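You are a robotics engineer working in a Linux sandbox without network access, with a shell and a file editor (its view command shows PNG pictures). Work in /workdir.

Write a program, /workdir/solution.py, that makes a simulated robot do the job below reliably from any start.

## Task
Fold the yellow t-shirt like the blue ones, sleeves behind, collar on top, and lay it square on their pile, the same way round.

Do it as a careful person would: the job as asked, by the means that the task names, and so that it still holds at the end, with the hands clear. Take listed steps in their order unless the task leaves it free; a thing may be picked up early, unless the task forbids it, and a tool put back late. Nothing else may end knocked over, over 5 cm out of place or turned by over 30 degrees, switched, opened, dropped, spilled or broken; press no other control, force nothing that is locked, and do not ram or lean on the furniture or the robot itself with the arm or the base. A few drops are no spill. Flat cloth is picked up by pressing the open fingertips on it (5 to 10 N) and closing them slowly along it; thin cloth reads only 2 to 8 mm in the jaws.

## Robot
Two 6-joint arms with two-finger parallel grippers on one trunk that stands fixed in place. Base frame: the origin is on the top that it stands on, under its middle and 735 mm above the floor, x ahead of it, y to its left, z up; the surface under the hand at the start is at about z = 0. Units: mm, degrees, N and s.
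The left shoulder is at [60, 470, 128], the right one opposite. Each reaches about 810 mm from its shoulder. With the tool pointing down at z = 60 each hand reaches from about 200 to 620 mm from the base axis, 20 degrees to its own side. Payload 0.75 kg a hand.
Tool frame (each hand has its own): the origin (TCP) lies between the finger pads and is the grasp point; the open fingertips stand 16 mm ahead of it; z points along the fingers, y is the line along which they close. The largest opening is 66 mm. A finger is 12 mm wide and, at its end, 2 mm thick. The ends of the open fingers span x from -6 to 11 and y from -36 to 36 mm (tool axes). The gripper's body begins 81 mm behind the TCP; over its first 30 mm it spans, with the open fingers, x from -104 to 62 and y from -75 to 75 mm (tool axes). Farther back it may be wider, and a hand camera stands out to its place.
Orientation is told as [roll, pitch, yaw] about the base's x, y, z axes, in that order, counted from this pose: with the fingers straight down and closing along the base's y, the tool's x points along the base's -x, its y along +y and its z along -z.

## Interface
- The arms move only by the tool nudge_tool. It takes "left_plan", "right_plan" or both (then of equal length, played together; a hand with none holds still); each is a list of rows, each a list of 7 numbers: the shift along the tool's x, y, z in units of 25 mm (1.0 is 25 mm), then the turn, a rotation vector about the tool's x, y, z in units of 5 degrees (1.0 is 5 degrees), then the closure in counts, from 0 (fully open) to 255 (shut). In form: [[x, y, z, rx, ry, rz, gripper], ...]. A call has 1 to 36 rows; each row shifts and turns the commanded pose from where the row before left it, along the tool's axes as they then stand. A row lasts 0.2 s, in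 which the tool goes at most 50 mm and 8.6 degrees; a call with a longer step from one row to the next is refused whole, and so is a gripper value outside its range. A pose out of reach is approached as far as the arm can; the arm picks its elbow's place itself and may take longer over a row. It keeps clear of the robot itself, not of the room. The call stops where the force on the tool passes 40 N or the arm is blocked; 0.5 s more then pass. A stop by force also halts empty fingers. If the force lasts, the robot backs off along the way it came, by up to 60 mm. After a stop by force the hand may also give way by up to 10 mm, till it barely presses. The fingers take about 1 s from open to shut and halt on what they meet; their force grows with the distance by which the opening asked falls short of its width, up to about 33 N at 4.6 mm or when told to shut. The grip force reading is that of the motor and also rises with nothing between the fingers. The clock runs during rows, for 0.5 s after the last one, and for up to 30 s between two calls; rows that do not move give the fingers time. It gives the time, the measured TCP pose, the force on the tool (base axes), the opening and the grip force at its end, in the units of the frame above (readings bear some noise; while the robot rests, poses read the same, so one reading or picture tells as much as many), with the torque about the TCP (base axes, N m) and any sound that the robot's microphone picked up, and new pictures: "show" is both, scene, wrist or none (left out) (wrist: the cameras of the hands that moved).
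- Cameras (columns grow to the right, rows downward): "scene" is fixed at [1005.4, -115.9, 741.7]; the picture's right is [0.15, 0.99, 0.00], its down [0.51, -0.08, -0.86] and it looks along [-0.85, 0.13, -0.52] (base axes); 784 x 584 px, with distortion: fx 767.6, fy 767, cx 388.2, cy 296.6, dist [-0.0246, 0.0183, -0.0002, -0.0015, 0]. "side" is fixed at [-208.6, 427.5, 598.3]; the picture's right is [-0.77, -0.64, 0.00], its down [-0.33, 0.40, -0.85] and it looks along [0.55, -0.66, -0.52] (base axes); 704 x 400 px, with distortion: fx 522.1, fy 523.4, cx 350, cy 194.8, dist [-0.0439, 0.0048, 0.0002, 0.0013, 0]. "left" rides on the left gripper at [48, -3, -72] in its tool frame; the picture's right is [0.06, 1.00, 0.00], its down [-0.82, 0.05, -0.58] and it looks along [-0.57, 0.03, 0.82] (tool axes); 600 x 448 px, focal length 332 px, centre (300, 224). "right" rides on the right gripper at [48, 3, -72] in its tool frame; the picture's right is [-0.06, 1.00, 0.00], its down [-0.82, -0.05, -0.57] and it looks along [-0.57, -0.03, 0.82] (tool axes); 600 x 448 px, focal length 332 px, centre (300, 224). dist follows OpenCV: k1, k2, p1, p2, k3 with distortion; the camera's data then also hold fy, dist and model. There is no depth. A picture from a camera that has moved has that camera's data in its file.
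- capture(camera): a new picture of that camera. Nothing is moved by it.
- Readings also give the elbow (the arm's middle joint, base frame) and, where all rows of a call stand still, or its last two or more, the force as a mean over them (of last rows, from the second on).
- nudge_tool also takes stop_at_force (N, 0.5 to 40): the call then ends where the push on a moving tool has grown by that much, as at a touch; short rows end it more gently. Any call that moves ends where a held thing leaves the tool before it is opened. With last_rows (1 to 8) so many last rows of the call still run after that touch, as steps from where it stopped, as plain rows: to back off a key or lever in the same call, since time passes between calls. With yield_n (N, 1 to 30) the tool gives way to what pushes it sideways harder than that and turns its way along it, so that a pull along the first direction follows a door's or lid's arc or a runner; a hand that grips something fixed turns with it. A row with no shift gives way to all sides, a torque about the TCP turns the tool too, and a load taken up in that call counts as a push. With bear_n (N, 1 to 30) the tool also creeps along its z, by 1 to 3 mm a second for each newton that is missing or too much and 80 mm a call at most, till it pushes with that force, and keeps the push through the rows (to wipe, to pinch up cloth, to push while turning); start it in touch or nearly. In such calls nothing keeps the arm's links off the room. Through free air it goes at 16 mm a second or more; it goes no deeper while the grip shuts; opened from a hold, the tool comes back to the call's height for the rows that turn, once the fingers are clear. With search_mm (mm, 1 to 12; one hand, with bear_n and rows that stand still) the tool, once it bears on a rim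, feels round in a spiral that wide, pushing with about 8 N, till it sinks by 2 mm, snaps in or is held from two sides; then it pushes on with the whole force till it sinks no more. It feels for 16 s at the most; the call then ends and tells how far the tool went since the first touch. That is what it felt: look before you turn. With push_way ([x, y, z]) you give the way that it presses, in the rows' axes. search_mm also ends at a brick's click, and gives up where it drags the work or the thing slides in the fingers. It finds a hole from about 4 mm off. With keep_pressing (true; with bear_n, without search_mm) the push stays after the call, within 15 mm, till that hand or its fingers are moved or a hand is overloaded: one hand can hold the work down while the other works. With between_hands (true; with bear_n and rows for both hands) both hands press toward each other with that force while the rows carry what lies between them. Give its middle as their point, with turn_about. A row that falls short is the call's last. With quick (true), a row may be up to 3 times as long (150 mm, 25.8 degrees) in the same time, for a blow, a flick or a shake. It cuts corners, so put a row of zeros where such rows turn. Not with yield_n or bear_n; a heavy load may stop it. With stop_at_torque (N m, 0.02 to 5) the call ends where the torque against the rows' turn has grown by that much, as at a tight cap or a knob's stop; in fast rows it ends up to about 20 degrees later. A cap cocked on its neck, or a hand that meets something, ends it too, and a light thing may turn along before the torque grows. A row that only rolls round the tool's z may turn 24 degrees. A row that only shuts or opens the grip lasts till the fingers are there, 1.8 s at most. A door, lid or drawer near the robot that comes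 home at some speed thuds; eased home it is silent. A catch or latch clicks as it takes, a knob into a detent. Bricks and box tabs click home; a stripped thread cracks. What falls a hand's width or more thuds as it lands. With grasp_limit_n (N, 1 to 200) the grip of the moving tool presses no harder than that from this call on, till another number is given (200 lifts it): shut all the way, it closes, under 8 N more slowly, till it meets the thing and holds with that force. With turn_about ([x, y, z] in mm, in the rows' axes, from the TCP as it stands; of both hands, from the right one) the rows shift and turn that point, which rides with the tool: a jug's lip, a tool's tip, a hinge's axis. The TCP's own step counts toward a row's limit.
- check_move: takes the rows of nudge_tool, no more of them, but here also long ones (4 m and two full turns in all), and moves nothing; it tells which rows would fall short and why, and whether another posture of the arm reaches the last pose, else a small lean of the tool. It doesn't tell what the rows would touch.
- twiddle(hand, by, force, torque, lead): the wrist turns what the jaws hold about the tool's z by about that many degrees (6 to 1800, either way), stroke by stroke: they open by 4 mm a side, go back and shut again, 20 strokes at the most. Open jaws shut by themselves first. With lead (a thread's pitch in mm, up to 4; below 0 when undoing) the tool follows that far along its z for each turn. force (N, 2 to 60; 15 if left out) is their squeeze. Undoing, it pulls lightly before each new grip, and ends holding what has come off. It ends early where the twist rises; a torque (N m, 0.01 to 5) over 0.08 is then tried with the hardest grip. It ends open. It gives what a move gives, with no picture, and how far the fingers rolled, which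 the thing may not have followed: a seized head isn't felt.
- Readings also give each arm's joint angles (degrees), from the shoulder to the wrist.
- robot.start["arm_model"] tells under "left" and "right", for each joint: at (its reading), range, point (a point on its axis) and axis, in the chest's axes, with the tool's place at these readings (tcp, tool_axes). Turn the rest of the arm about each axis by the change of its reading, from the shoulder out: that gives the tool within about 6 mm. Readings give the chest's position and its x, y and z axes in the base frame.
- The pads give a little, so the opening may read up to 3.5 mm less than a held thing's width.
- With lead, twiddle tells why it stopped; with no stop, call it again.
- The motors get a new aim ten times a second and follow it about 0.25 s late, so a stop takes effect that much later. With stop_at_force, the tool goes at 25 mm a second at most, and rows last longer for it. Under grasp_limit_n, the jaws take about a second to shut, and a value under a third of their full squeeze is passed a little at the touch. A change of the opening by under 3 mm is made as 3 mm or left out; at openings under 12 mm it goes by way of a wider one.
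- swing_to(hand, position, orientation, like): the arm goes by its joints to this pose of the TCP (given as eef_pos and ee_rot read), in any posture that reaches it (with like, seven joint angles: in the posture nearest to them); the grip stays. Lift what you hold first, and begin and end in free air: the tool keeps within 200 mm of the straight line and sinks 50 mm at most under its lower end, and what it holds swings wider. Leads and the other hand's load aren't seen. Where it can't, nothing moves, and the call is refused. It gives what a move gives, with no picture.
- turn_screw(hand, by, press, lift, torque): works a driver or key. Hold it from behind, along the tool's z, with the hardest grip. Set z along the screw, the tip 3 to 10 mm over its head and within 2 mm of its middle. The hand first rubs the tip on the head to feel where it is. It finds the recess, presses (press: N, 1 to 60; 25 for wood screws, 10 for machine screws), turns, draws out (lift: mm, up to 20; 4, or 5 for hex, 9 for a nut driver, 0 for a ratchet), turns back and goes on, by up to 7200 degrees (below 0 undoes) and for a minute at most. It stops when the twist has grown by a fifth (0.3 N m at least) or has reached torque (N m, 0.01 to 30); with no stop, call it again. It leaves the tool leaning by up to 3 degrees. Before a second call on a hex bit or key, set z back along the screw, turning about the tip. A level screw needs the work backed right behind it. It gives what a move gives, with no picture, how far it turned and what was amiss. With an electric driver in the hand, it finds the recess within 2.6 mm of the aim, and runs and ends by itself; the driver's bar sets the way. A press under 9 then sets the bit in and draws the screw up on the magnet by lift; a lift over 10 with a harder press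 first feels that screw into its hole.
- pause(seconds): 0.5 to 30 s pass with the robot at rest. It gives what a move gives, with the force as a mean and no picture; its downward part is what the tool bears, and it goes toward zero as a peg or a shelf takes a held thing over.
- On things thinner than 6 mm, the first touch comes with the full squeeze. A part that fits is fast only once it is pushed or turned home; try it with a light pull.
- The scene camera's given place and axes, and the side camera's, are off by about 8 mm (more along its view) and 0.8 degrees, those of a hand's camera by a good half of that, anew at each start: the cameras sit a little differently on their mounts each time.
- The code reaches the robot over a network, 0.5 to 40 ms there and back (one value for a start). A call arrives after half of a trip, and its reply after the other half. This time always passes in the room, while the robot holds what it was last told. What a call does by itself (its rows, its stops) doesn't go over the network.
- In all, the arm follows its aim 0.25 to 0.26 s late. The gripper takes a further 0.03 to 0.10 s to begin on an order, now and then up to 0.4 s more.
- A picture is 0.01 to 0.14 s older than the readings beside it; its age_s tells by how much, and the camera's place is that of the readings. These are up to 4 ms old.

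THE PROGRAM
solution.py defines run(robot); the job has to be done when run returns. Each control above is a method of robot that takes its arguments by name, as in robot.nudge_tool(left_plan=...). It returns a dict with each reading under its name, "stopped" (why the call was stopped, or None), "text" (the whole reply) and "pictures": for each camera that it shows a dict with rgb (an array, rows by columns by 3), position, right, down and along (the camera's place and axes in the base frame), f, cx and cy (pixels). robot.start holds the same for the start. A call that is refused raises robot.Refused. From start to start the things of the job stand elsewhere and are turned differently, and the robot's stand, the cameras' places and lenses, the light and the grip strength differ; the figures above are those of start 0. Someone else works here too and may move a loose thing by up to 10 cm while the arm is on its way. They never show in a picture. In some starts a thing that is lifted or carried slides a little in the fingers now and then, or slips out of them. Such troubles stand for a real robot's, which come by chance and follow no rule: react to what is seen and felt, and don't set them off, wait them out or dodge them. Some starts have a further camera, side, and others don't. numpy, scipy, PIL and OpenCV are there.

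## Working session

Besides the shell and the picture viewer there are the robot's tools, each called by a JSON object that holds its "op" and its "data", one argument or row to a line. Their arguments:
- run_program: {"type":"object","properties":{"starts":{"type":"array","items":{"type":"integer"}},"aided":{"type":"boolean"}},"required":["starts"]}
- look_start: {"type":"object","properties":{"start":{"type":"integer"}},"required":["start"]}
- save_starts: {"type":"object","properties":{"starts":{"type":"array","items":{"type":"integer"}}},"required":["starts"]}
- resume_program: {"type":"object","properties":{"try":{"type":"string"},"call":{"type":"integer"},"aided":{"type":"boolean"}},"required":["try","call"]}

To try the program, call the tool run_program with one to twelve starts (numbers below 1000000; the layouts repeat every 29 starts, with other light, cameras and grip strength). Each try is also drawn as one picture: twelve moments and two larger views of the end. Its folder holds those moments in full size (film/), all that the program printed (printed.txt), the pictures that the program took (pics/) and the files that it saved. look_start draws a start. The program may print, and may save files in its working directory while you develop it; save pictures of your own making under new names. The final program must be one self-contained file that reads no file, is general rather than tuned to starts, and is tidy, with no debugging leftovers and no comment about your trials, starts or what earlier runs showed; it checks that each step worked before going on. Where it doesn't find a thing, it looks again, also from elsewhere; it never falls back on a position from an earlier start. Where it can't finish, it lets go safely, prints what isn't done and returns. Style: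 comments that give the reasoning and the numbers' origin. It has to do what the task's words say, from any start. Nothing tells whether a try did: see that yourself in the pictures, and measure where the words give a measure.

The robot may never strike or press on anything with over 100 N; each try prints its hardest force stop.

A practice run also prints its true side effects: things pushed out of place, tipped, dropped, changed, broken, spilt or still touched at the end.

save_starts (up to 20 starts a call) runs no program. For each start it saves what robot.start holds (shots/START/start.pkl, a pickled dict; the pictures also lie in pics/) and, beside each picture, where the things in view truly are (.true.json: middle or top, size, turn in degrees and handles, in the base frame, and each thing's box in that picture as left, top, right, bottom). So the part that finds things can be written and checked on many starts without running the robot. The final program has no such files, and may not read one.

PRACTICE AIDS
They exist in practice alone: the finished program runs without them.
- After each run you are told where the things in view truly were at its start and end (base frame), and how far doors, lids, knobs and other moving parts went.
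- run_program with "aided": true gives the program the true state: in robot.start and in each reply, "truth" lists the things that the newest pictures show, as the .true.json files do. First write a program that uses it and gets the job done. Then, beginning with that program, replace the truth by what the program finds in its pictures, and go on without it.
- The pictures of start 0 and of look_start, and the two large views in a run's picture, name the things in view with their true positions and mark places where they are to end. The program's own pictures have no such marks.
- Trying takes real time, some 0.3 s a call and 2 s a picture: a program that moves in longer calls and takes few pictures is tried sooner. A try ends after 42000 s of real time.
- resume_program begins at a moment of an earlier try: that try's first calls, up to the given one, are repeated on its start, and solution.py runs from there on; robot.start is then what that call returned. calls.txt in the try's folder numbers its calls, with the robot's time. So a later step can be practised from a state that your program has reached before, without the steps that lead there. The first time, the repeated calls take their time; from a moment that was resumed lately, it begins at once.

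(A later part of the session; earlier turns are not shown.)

View /workdir/view/sheet0.jpg

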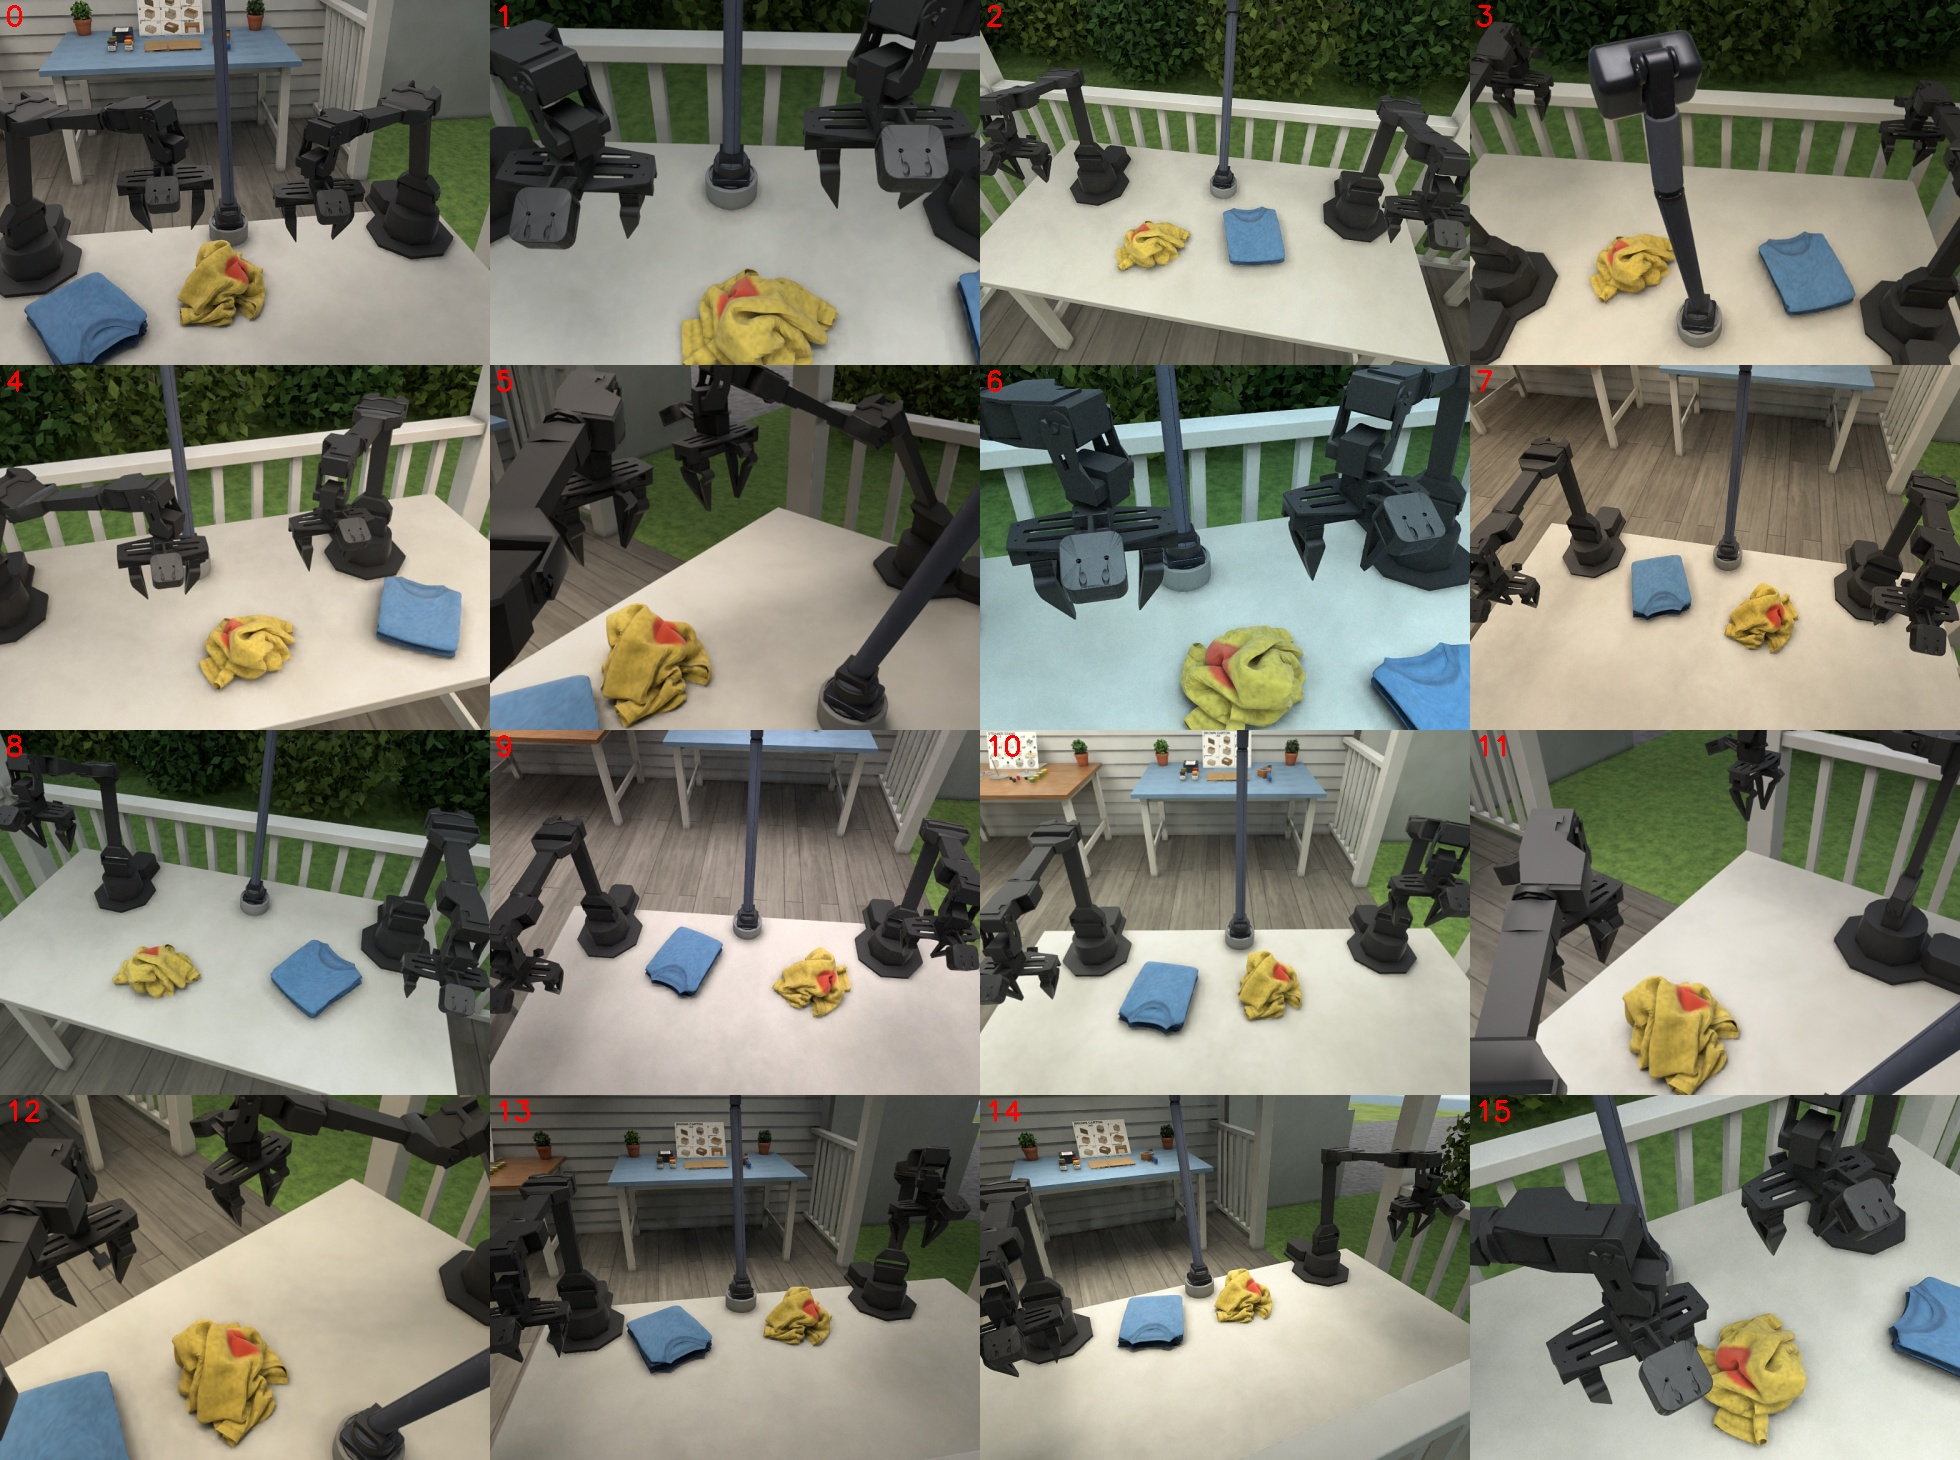

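View /workdir/view/sheet1.jpg

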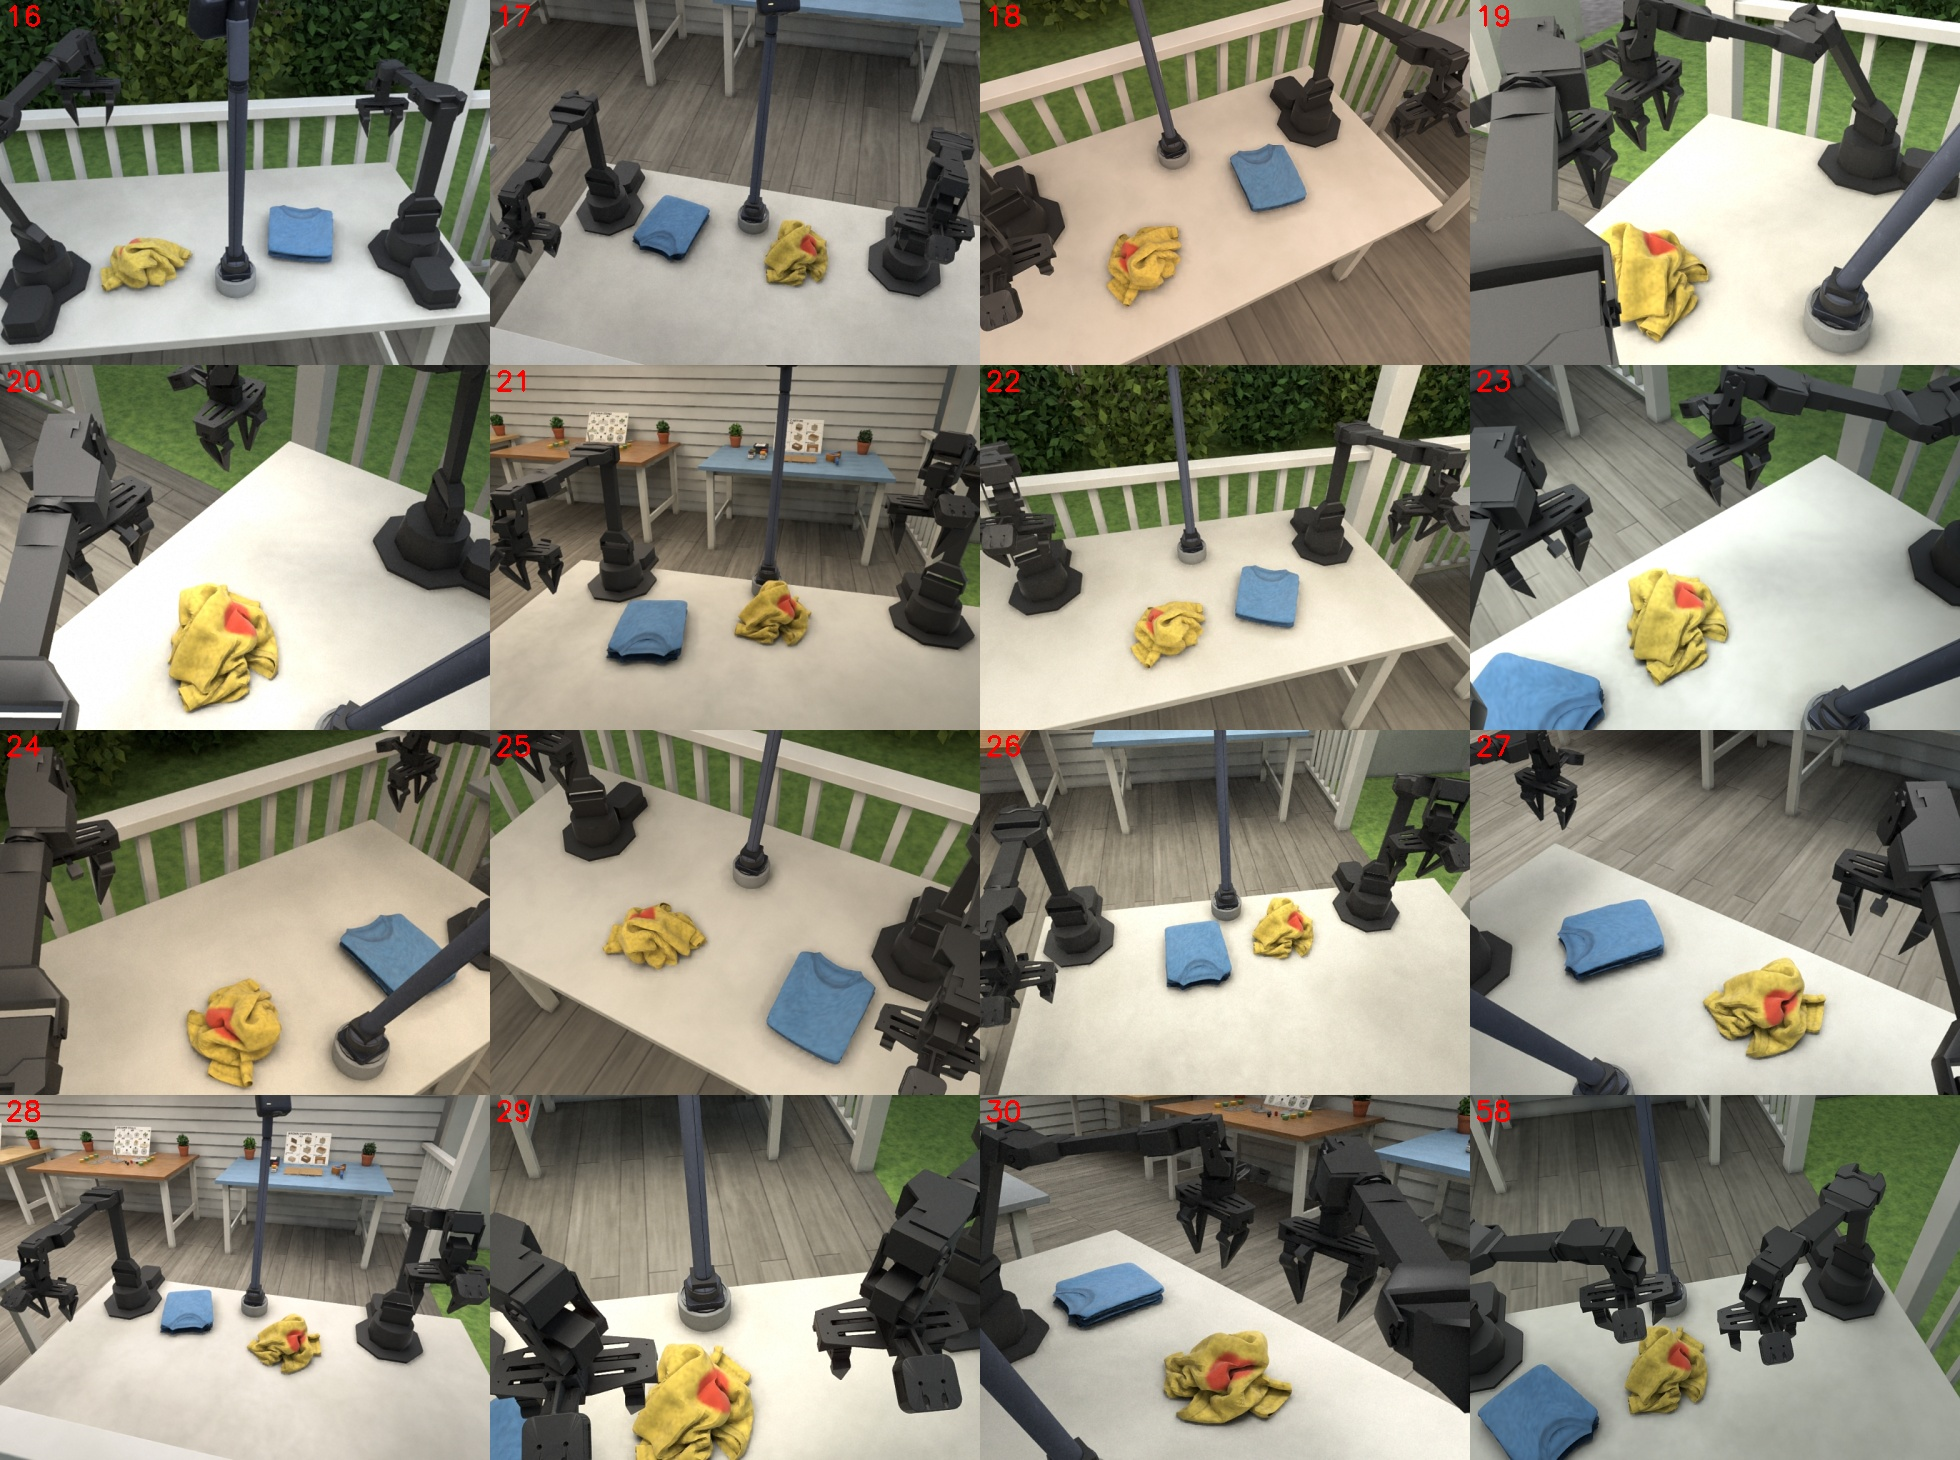

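```bash
cd /workdir; cat > dev/t1.py <<'E'
import pickle,json,numpy as np
ref=None
for s in list(range(29)):
    d=pickle.load(open(f'shots/{s}/start.pkl','rb'))
    th={}
    for c in ['scene','side','left','right']:
        for t in json.load(open(f'shots/{s}/pics/000_{c}.true.json'))['things']:
            if 'yellow' in t['name']: th['y']=t
            elif t['centre'][2]>20: th['b']=t
    y=th['y']
    P=np.array(y['own_corners']+[y['neck']]+[y['centre']])
    if ref is None: ref=P
    a=ref[:,:2]-ref[:,:2].mean(0); b=P[:,:2]-P[:,:2].mean(0)
    ang=np.arctan2((a[:,0]*b[:,1]-a[:,1]*b[:,0]).sum(),(a*b).sum())
    R=np.array([[np.cos(ang),-np.sin(ang)],[np.sin(ang),np.cos(ang)]])
    b_=th.get('b',{})
    print(s,'heap',y['centre'][:2],round(np.degrees(ang)),'res',np.abs(a@R.T-b).max().round(1),'pile',b_.get('centre'),b_.get('yaw'),'L',np.round(d['left_eef_pos']),np.round(d['left_ee_rot']),'R',np.round(d['right_eef_pos']))
E
python3 dev/t1.py
```

```text
0 heap [210.0, -41.0] 0 res 0.0 pile [271.0, -322.0, 31.0] -55.0 L [333. 114. 234.] [ 1.  1. -0.] R [ 326. -136.  274.]
1 heap [304.0, 53.0] 152 res 0.9 pile [315.0, 444.0, 31.0] 82.0 L [314. 162. 287.] [ 1.  1. -0.] R [ 326. -136.  235.]
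2 heap [301.0, -171.0] 173 res 0.7 pile None None L [397. 469. 303.] [0. 1. 0.] R [ 357. -427.  309.]
3 heap [149.0, 183.0] 1 res 0.4 pile [167.0, -238.0, 31.0] -70.0 L [348. 456. 314.] [0. 1. 0.] R [ 396. -470.  203.]
4 heap [321.0, 76.0] 161 res 0.7 pile [321.0, 482.0, 31.0] 55.0 L [350. 229. 235.] [ 0.  1. -0.] R [344. -76. 234.]
5 heap [314.0, 115.0] 166 res 0.5 pile [310.0, 334.0, 31.0] 58.0 L [300. 187. 279.] [ 1.  1. -0.] R [286. -43. 277.]
6 heap [280.0, 38.0] 179 res 0.9 pile [416.0, 303.0, 31.0] 93.0 L [328. 127. 235.] [ 1.  1. -0.] R [ 326. -132.  235.]
7 heap [220.0, 141.0] -10 res 0.4 pile [162.0, -197.0, 31.0] -69.0 L [344. 398. 291.] [0. 1. 0.] R [ 395. -471.  202.]
8 heap [364.0, -190.0] 149 res 0.6 pile [254.0, 247.0, 31.0] 56.0 L [395. 471. 203.] [0. 1. 0.] R [ 303. -439.  356.]
9 heap [205.0, 213.0] -32 res 0.7 pile [161.0, -188.0, 31.0] -112.0 L [272. 412. 283.] [0. 1. 0.] R [ 395. -471.  203.]
10 heap [216.0, 73.0] 16 res 0.6 pile [249.0, -233.0, 31.0] -102.0 L [313. 348. 336.] [0. 1. 0.] R [ 395. -470.  203.]
11 heap [291.0, -48.0] -180 res 0.8 pile [286.0, 370.0, 31.0] 113.0 L [346.  70. 234.] [ 1.  0. -0.] R [ 395. -471.  228.]
12 heap [243.0, 78.0] -166 res 0.6 pile [295.0, 347.0, 31.0] 69.0 L [355. 219. 235.] [ 1.  1. -0.] R [347. -66. 233.]
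13 heap [131.0, 150.0] -22 res 0.6 pile [152.0, -234.0, 31.0] -66.0 L [262. 360. 317.] [ 0.  1. -0.] R [ 395. -471.  203.]
14 heap [130.0, 101.0] -16 res 0.7 pile [123.0, -192.0, 31.0] -109.0 L [363. 475. 281.] [0. 1. 0.] R [ 395. -470.  203.]
15 heap [273.0, 66.0] 180 res 0.7 pile [394.0, 415.0, 31.0] 119.0 L [268. 107. 284.] [ 1.  0. -0.] R [ 325. -136.  234.]
16 heap [82.0, 224.0] -24 res 0.9 pile [169.0, -194.0, 31.0] -103.0 L [260. 328. 342.] [0. 1. 0.] R [ 395. -471.  203.]
17 heap [107.0, 153.0] 16 res 0.6 pile [93.0, -240.0, 31.0] -100.0 L [287. 424. 346.] [0. 1. 0.] R [ 395. -470.  203.]
18 heap [299.0, -197.0] 165 res 0.7 pile [202.0, 221.0, 31.0] 81.0 L [397. 470. 277.] [ 0.  1. -0.] R [ 372. -395.  282.]
19 heap [313.0, 55.0] 179 res 0.5 pile [380.0, 393.0, 31.0] 91.0 L [291. 200. 269.] [ 1.  1. -0.] R [349. -56. 233.]
20 heap [257.0, -32.0] 152 res 0.6 pile [303.0, 320.0, 31.0] 112.0 L [345.  70. 234.] [ 1.  1. -0.] R [ 375. -238.  235.]
21 heap [146.0, 36.0] -2 res 0.7 pile [271.0, -274.0, 31.0] -79.0 L [286. 306. 325.] [0. 1. 0.] R [ 395. -470.  203.]
22 heap [314.0, -114.0] 173 res 0.6 pile [253.0, 188.0, 31.0] 64.0 L [396. 470. 283.] [-0.  1. -0.] R [ 278. -391.  289.]
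23 heap [327.0, 76.0] 180 res 0.5 pile [321.0, 367.0, 31.0] 122.0 L [340. 243. 267.] [ 0.  1. -0.] R [344. -78. 234.]
24 heap [168.0, 161.0] 4 res 0.6 pile [140.0, -228.0, 31.0] -94.0 L [263. 368. 363.] [0. 1. 0.] R [ 395. -469.  203.]
25 heap [296.0, -115.0] 162 res 0.6 pile [278.0, 303.0, 31.0] 86.0 L [395. 470. 202.] [0. 1. 0.] R [ 244. -340.  356.]
26 heap [127.0, 161.0] -10 res 0.6 pile [179.0, -118.0, 31.0] -89.0 L [289. 354. 358.] [0. 1. 0.] R [ 395. -471.  203.]
27 heap [311.0, -143.0] 160 res 0.8 pile [291.0, 242.0, 31.0] 54.0 L [395. 469. 203.] [0. 1. 0.] R [ 287. -305.  339.]
28 heap [176.0, 138.0] -30 res 1.0 pile [85.0, -229.0, 31.0] -73.0 L [318. 446. 332.] [0. 1. 0.] R [ 395. -470.  203.]
```

{"op": "look_start", "data": {
  "start": 3
}}

```text
t: 0.0
left_eef_pos: [348.1, 456.5, 313.6]
left_ee_rot: [0.2, 0.7, 0.0]
left_ft_force: [0.2, -0.1, 0.2]
left_ft_torque: [-0.02, 0.03, 0.03]
left_width: 65.9
left_finger_force: 0.1
left_joint angles: [2.8, -10.9, 0.0, 85.6, -0.1, 106.1, 2.7]
left_elbow: [61.9, 470.0, 434.2]
right_eef_pos: [395.5, -470.1, 203.3]
right_ee_rot: [-0.1, 0.7, -0.1]
right_ft_force: [-0.8, -0.2, 0.2]
right_ft_torque: [-0.03, -0.02, 0.01]
right_width: 65.9
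right_finger_force: 0.1
right_joint angles: [0.0, -3.8, 0.0, 99.2, -0.1, 85.4, 0.1]
right_elbow: [99.2, -470.0, 431.1]
chest position: [-0.0, -0.0, 128.2]
chest axes: [[1.0, 0.0, 0.0], [0.0, 1.0, 0.0], [0.0, 0.0, 1.0]]
pictures: runs/003_start3/pics/000_scene.png, runs/003_start3/pics/000_right.png, runs/003_start3/pics/000_left.png, runs/003_start3/pics/000_side.png
```

View /workdir/runs/003_start3/pics/000_scene.png

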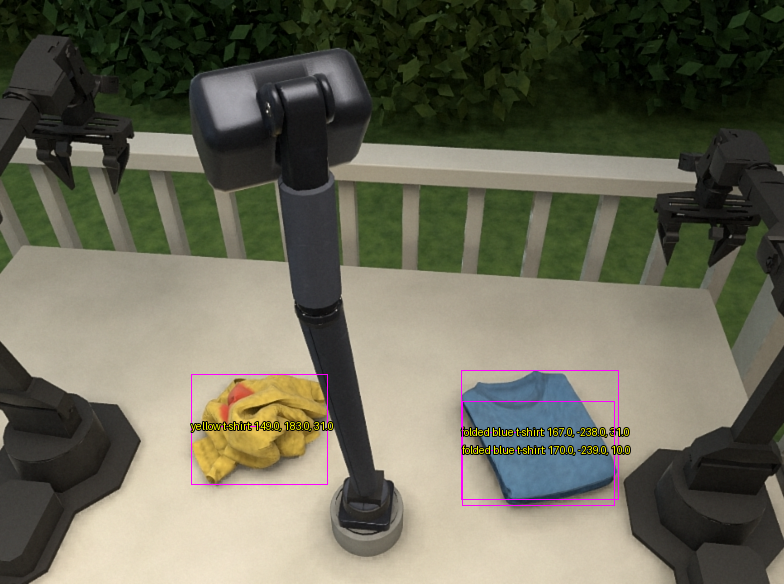

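```bash
cd /workdir; python3 - <<'E'
import pickle,cv2,numpy as np,json
ims=[]
for s in [6,12,15,20,29,30,27,24]:
    d=pickle.load(open(f'shots/{s}/start.pkl','rb'))
    t=[t for t in json.load(open(f'shots/{s}/pics/000_scene.true.json'))['things'] if 'yellow' in t['name']][0]
    l,tp,r,b=t['box']; cx,cy=(l+r)//2,(tp+b)//2
    im=cv2.copyMakeBorder(d['pictures']['scene']['rgb'][...,::-1],150,150,150,150,0)
    ims.append(cv2.resize(im[cy+20:cy+280,cx+20:cx+280],(480,480),interpolation=cv2.INTER_CUBIC))
cv2.imwrite('view/a.jpg',np.vstack([np.hstack(ims[:4]),np.hstack(ims[4:])]))
E
```

```text
(no output)
```

View /workdir/view/a.jpg

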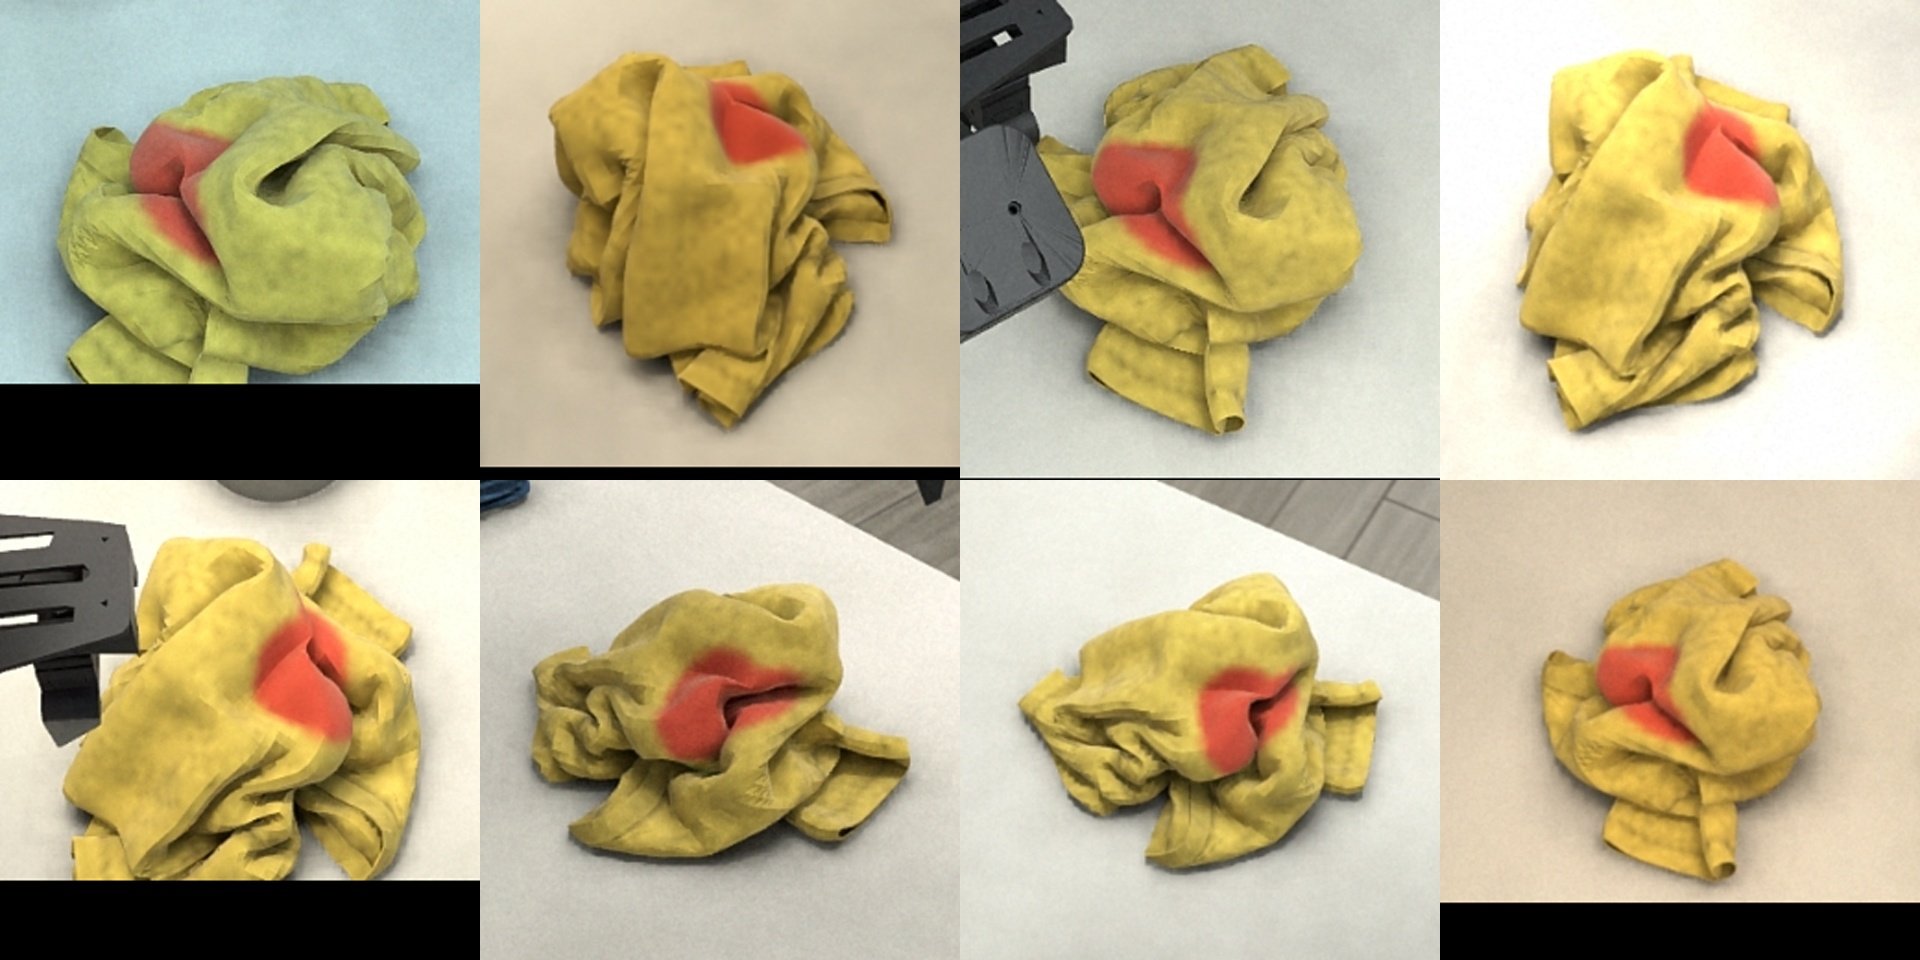

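```bash
cd /workdir; cat > dev/lib0.py <<'E'
import numpy as np, cv2, time, os, pickle, sys
from scipy.spatial.transform import Rotation as Rot, Slerp
R0=np.diag([-1.,1,-1])
def rpy(r,p,y): return Rot.from_euler('xyz',[r,p,y],degrees=True).as_matrix()@R0
H=('left','right')
class Bot:
    def __init__(s,robot):
        s.r=robot; s.last=robot.start; s.grip={h:0 if s.last[h+'_width']>30 else 255 for h in H}
        s.cmd={h:s.pose(h) for h in H}; s.n=0; s.t0=time.time(); s.log=[]
    def pose(s,h): return np.array(s.last[h+'_eef_pos'],float),rpy(*s.last[h+'_ee_rot'])
    def show(s,tag=''):
        l=s.last
        print(f"[{time.time()-s.t0:.0f}s t={l['t']}] {tag}",'stop=',l['stopped'])
        for h in H: print('   ',h,'cmd',np.round(s.cmd[h][0],1),'at',l[h+'_eef_pos'],l[h+'_ee_rot'],'F',l[h+'_ft_force'],'w',l[h+'_width'],l[h+'_finger_force'])
    def rows(s,h,poses,grips):
        p,R=s.cmd[h]; out=[]
        for (q,Q),g in zip(poses,grips):
            out.append([*(R.T@(q-p)/25),*(Rot.from_matrix(R.T@Q).as_rotvec(degrees=True)/5),int(g)]); p,R=q,Q
        s.cmd[h]=(p,R); s.grip[h]=grips[-1]
        return [[float(v) for v in r[:6]]+[r[6]] for r in out]
    def go(s,left=None,right=None,step=40,n=None,tag='',**kw):
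        # each: (pos,R,grip)
        T={h:v for h,v in zip(H,(left,right)) if v is not None}
        if n is None:
            n=1
            for h,(q,Q,g) in T.items():
                p,R=s.cmd[h]
                n=max(n,int(np.ceil(np.linalg.norm(np.array(q)-p)/step)),int(np.ceil(Rot.from_matrix(R.T@Q).magnitude()*57.3/8)))
        plans={}
        for h,(q,Q,g) in T.items():
            p,R=s.cmd[h]; q=np.array(q,float); rv=Rot.from_matrix(R.T@Q).as_rotvec()
            ts=np.arange(1,n+1)/n
            plans[h+'_plan']=s.rows(h,[(p+(q-p)*t,R@Rot.from_rotvec(rv*t).as_matrix()) for t in ts],[g]*n)
        for i in range(0,n,36):
            s.last=s.r.nudge_tool(**{k:v[i:i+36] for k,v in plans.items()},**kw)
        s.show(tag); return s.last
    def cap(s,c,tag=None):
        r=s.r.capture(camera=c); s.log.append((tag,c,r)); return r
    def save(s):
        pickle.dump(s.log,open('log.pkl','wb'))
E
cat > dev/e1.py <<'E'
def run(robot):
    print(os.getcwd(),os.listdir('.'),os.path.exists('/workdir/dev'),os.cpu_count(),sys.version)
    print([m for m in dir(robot) if not m.startswith('_')])
    b=Bot(robot); print(robot.start.get('truth'))
    y=[t for t in robot.start['truth'] if 'yellow' in t['name']][0]
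    c=np.array(y['centre'])
    b.go(left=([300,200,420],rpy(0,30,0),0),right=([300,-200,420],rpy(0,30,0),0),tag='up')
    print(b.last['text'])
    for cam in ('left','right','scene','side'):
        r=b.cap(cam); b.show('cap '+cam)
    print(r.keys(),r['text'],r.get('truth'))
    b.go(left=([300,200,420],rpy(0,30,0),0),right=([300,-200,420],rpy(0,30,0),0),tag='same')
    b.go(left=([300,300,300],rpy(0,0,0),0),right=([c[0],c[1],200],rpy(0,0,0),0),tag='over')
    b.cap('right')
    b.go(right=([c[0],c[1],50],rpy(0,0,0),0),tag='down',step=20)
    b.cap('right')
    b.go(right=([c[0],c[1],50],rpy(0,0,0),255),tag='shut')
    b.go(right=([300,-50,450],rpy(0,0,0),255),tag='lift',step=30)
    for cam in ('left','right','scene','side'):
        r=b.cap(cam); b.show('cap '+cam)
    print(r.get('truth'))
    b.save()
E
cat dev/lib0.py dev/e1.py > solution.py
```

```text
(no output)
```

{"op": "run_program", "data": {
  "starts": [10],
  "aided": true
}}

```text
start 10: the program ran to its end; ended at 11 s after 16 calls; force stops 1, the hardest at 50 N; side effects: none; picture: runs/004_start10/film.png
truly, at the start (base frame, mm): yellow t-shirt middle [216.0, 73.0, 31.0], its own corners (two of the hem, then the upper outer ends) [[192.0, 50.0, 8.0], [218.0, 54.0, 1.0], [305.0, 18.0, 1.0], [151.0, 153.0, 2.0]], the middle of its top edge [249.0, 106.0, 2.0], 22% lying open; folded blue t-shirt middle [249.0, -233.0, 31.0], turned -102.0 degrees; folded blue t-shirt middle [251.0, -236.0, 10.0], turned -103.0 degrees
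truly, at the end (base frame, mm): yellow t-shirt middle [216.0, 73.0, 31.0], its own corners (two of the hem, then the upper outer ends) [[192.0, 50.0, 8.0], [218.0, 54.0, 1.0], [305.0, 18.0, 1.0], [151.0, 153.0, 2.0]], the middle of its top edge [249.0, 106.0, 2.0], 22% lying open; folded blue t-shirt middle [249.0, -233.0, 31.0], turned -102.0 degrees; folded blue t-shirt middle [251.0, -236.0, 10.0], turned -103.0 degrees
-9.8, 0.4] w 66.0 0.1
[5s t=6.2] down stop= stopped in row 6 (right hand): the force on the tool passed its limit at 50 N (the readings are from after the stop); the commanded pose is now the measured one
    left cmd [300. 300. 300.] at [348.6, 395.4, 249.5] [0.1, -18.5, -0.3] F [4.7, -1.7, 3.3] w 66.0 0.1
    right cmd [216.  73.  50.] at [348.4, -78.1, 20.4] [-0.5, -16.7, 0.0] F [-3.7, -5.2, -0.8] w 66.0 0.1
[6s t=7.7] shut stop= None
    left cmd [300. 300. 300.] at [348.2, 395.9, 249.1] [0.2, -18.3, -0.3] F [-4.0, 1.8, -4.8] w 66.0 0.1
    right cmd [216.  73.  50.] at [348.3, -78.3, 20.5] [-0.5, -16.7, -0.2] F [-2.3, -4.6, -0.9] w 0.0 23.0
[8s t=11.2] lift stop= None
    left cmd [300. 300. 300.] at [348.2, 395.9, 249.1] [0.2, -18.3, -0.3] F [-3.4, 1.3, -4.2] w 66.0 0.0
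    right cmd [300. -50. 450.] at [310.5, -197.9, 430.9] [-0.1, -16.7, 0.0] F [-6.4, -8.3, -14.1] w 0.0 23.3
[9s t=11.2] cap left stop= None
    left cmd [300. 300. 300.] at [348.2, 395.9, 249.1] [0.2, -18.3, -0.3] F [-3.4, 1.3, -4.2] w 66.0 0.0
    right cmd [300. -50. 450.] at [310.5, -197.9, 430.9] [-0.1, -16.7, 0.0] F [-6.4, -8.3, -14.1] w 0.0 23.3
[9s t=11.2] cap right stop= None
    left cmd [300. 300. 300.] at [348.2, 395.9, 249.1] [0.2, -18.3, -0.3] F [-3.4, 1.3, -4.2] w 66.0 0.0
    right cmd [300. -50. 450.] at [310.5, -197.9, 430.9] [-0.1, -16.7, 0.0] F [-6.4, -8.3, -14.1] w 0.0 23.3
[10s t=11.2] cap scene stop= None
    left cmd [300. 300. 300.] at [348.2, 395.9, 249.1] [0.2, -18.3, -0.3] F [-3.4, 1.3, -4.2] w 66.0 0.0
    right cmd [300. -50. 450.] at [310.5, -197.9, 430.9] [-0.1, -16.7, 0.0] F [-6.4, -8.3, -14.1] w 0.0 23.3
[10s t=11.2] cap side stop= None
    left cmd [300. 300. 300.] at [348.2, 395.9, 249.1] [0.2, -18.3, -0.3] F [-3.4, 1.3, -4.2] w 66.0 0.0
    right cmd [300. -50. 450.] at [310.5, -197.9, 430.9] [-0.1, -16.7, 0.0] F [-6.4, -8.3, -14.1] w 0.0 23.3
[{'name': 'yellow t-shirt', 'centre': [216.0, 73.0, 31.0], 'corners': [[281.0, 156.0, 1.0], [95.0, 103.0, 19.0], [145.0, 17.0, 74.0], [324.0, 6.0, 2.0]], 'top_z': 101.0, 'own_corners': [[192.0, 50.0, 8.0], [218.0, 54.0, 1.0], [305.0, 18.0, 1.0], [151.0, 153.0, 2.0]], 'lies_open': 0.22, 'neck': [249.0, 106.0, 2.0]}, {'name': 'folded blue t-shirt', 'centre': [249.0, -233.0, 31.0], 'size': [189.0, 229.0, 21.0], 'yaw': -102.0, 'tilt': 0, 'foot_top_z': [21.0, 42.0]}, {'name': 'folded blue t-shirt', 'centre': [251.0, -236.0, 10.0], 'size': [189.0, 229.0, 21.0], 'yaw': -103.0, 'tilt': 0, 'foot_top_z': [0.0, 21.0]}]
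```

```bash
cd /workdir; ls -R runs/004_start10 | head -50; cat runs/004_start10/printed.txt | head -60 | cut -c1-400; cat runs/004_start10/calls.txt | cut -c1-300
```

```text
runs/004_start10:
calls.txt
film
film.png
log.pkl
pics
printed.txt
solution.py

runs/004_start10/film:
00_0s.png
01_0s.png
02_1s.png
03_1s.png
04_1s.png
05_8s.png
06_8s.png
07_11s.png
08_11s.png
09_11s.png
10_11s.png
11_11s.png

runs/004_start10/pics:
000_left.json
000_left.png
000_right.json
000_right.png
000_scene.json
000_scene.png
000_side.json
000_side.png
002_left.json
002_left.png
003_right.json
003_right.png
004_scene.json
004_scene.png
005_side.json
005_side.png
008_right.json
008_right.png
010_right.json
010_right.png
014_left.json
014_left.png
015_right.json
015_right.png
016_scene.json
016_scene.png
/workdir/runs/004_start10 ['.link', 'solution.py', 'printed.txt', 'pics'] True 2 3.13.15 (main, Aug  5 2026, 12:25:43) [GCC 15.3.0]
['Refused', 'start']
[{'name': 'yellow t-shirt', 'centre': [216.0, 73.0, 31.0], 'corners': [[281.0, 156.0, 1.0], [95.0, 103.0, 19.0], [145.0, 17.0, 74.0], [324.0, 6.0, 2.0]], 'top_z': 101.0, 'own_corners': [[192.0, 50.0, 8.0], [218.0, 54.0, 1.0], [305.0, 18.0, 1.0], [151.0, 153.0, 2.0]], 'lies_open': 0.22, 'neck': [249.0, 106.0, 2.0]}, {'name': 'folded blue t-shirt', 'centre': [249.0, -233.0, 31.0], 'size': [189.0, 22
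[1s t=1.4] up stop= None
    left cmd [300. 200. 420.] at [308.9, 297.8, 363.9] [0.2, 10.7, 0.2] F [-7.2, 4.5, -9.3] w 66.0 0.0
    right cmd [ 300. -200.  420.] at [351.6, -351.1, 296.7] [-0.5, 13.6, 0.0] F [-9.0, -3.5, -7.3] w 66.0 0.1
t: 1.4
left_eef_pos: [308.9, 297.8, 363.9]
left_ee_rot: [0.2, 10.7, 0.2]
left_ft_force: [-7.2, 4.5, -9.3]
left_ft_torque: [-0.11, -0.3, 0.04]
left_width: 66.0
left_finger_force: 0.0
left_joint angles: [31.1, 1.1, 0.0, 62.5, 6.7, 125.5, 34.7]
left_elbow: [116.2, 436.0, 427.0]
left hand out of reach, approached as far as the arm can: row 4 (row 4: joint 5 at its end (1 is at the shoulder); short by 17.0 mm and 3.0 degrees)
right_eef_pos: [351.6, -351.1, 296.7]
right_ee_rot: [-0.5, 13.6, 0.0]
right_ft_force: [-9.0, -3.5, -7.3]
right_ft_torque: [-0.01, -0.21, -0.02]
right_width: 66.0
right_finger_force: 0.1
right_joint angles: [19.6, 1.4, 0.0, 76.3, 4.6, 115.3, 20.9]
right_elbow: [123.1, -448.0, 427.0]
left joints allow a turn about the tool's z of: [210.0, -140.0]
right joints allow a turn about the tool's z of: [150.0, -190.0]
chest position: [0.0, 0.1, 128.0]
chest axes: [[1.0, 0.0, 0.0], [0.0, 1.0, 0.0], [0.0, 0.0, 1.0]]
[1s t=1.4] cap left stop= None
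    left cmd [300. 200. 420.] at [308.9, 297.8, 363.9] [0.2, 10.7, 0.2] F [-7.2, 4.5, -9.3] w 66.0 0.0
    right cmd [ 300. -200.  420.] at [351.6, -351.1, 296.7] [-0.5, 13.6, 0.0] F [-9.0, -3.5, -7.3] w 66.0 0.1
[1s t=1.4] cap right stop= None
    left cmd [300. 200. 420.] at [308.9, 297.8, 363.9] [0.2, 10.7, 0.2] F [-7.2, 4.5, -9.3] w 66.0 0.0
    right cmd [ 300. -200.  420.] at [351.6, -351.1, 296.7] [-0.5, 13.6, 0.0] F [-9.0, -3.5, -7.3] w 66.0 0.1
[2s t=1.4] cap scene stop= None
    left cmd [300. 200. 420.] at [308.9, 297.8, 363.9] [0.2, 10.7, 0.2] F [-7.2, 4.5, -9.3] w 66.0 0.0
    right cmd [ 300. -200.  420.] at [351.6, -351.1, 296.7] [-0.5, 13.6, 0.0] F [-9.0, -3.5, -7.3] w 66.0 0.1
[2s t=1.4] cap side stop= None
    left cmd [300. 200. 420.] at [308.9, 297.8, 363.9] [0.2, 10.7, 0.2] F [-7.2, 4.5, -9.3] w 66.0 0.0
    right cmd [ 300. -200.  420.] at [351.6, -351.1, 296.7] [-0.5, 13.6, 0.0] F [-9.0, -3.5, -7.3] w 66.0 0.1
dict_keys(['stopped', 'text', 'taken', 'truth', 'pictures']) taken [{'name': 'yellow t-shirt', 'centre': [216.0, 73.0, 31.0], 'corners': [[281.0, 156.0, 1.0], [95.0, 103.0, 19.0], [145.0, 17.0, 74.0], [324.0, 6.0, 2.0]], 'top_z': 101.0, 'own_corners': [[192.0, 50.0, 8.0], [218.0, 54.0, 1.0], [305.0, 18.0, 1.0], [151.0, 153.0, 2.0]], 'lies_open': 0.22, 'neck': [249.0, 106.0, 2.0]}, {'name': 'folded
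[3s t=2.1] same stop= None
    left cmd [300. 200. 420.] at [308.9, 297.8, 364.0] [0.1, 10.7, 0.2] F [-8.3, 5.8, -9.7] w 66.0 0.1
    right cmd [ 300. -200.  420.] at [351.6, -350.9, 297.2] [-0.4, 13.8, 0.0] F [-8.5, -2.4, -8.0] w 66.0 0.1
[4s t=4.6] over stop= None
    left cmd [300. 300. 300.] at [348.0, 394.9, 249.6] [0.1, -18.3, -0.3] F [7.3, -2.3, 4.7] w 66.0 0.1
    right cmd [216.  73. 200.] at [331.8, -83.6, 61.2] [-1.4, -15.9, 0.3] F [-4.1, -9.8, 0.4] w 66.0 0.1
[5s t=6.2] down stop= stopped in row 6 (right hand): the force on the tool passed its limit at 50 N (the readings are from after the stop); the commanded pose is now the measured one
    left cmd [300. 300. 300.] at [348.6, 395.4, 249.5] [0.1, -18.5, -0.3] F [4.7, -1.7, 3.3] w 66.0 0.1
    right cmd [216.  73.  50.] at [348.4, -78.1, 20.4] [-0.5, -16.7, 0.0] F [-3.7, -5.2, -0.8] w 66.0 0.1
[6s t=7.7] shut stop= None
    left cmd [300. 300. 300.] at [348.2, 395.9, 249.1] [0.2, -18.3, -0.3] F [-4.0, 1.8, -4.8] w 66.0 0.1
    right cmd [216.  73.  50.] at [348.3, -78.3, 20.5] [-0.5, -16.7, -0.2] F [-2.3, -4.6, -0.9] w 0.0 23.0
[8s t=11.2] lift stop= None
    left cmd [300. 300. 300.] at [348.2, 395.9, 249.1] [0.2, -18.3, -0.3] F [-3.4, 1.3, -4.2] w 66.0 0.0
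    right cmd [300. -50. 450.] at [310.5, -197.9, 430.9] [-0.1, -16.7, 0.0] F [-6.4, -8.3, -14.1] w 0.0 23.3
[9s t=11.2] cap left stop= None
    left cmd [300. 300. 300.] at [348.2, 395.9, 249.1] [0.2, -18.3, -0.3] F [-3.4, 1.3, -4.2] w 66.0 0.0
    right cmd [300. -50. 450.] at [310.5, -197.9, 430.9] [-0.1, -16.7, 0.0] F [-6.4, -8.3, -14.1] w 0.0 23.3
[9s t=11.2] cap right stop= None
1 1.4 s nudge_tool
2 1.4 s capture
3 1.4 s capture
4 1.4 s capture
5 1.4 s capture
6 2.1 s nudge_tool
7 4.6 s nudge_tool
8 4.6 s capture
9 6.2 s nudge_tool
10 6.2 s capture
11 7.7 s nudge_tool
12 11.2 s nudge_tool
13 11.2 s capture
14 11.2 s capture
15 11.2 s capture
16 11.2 s capture
```

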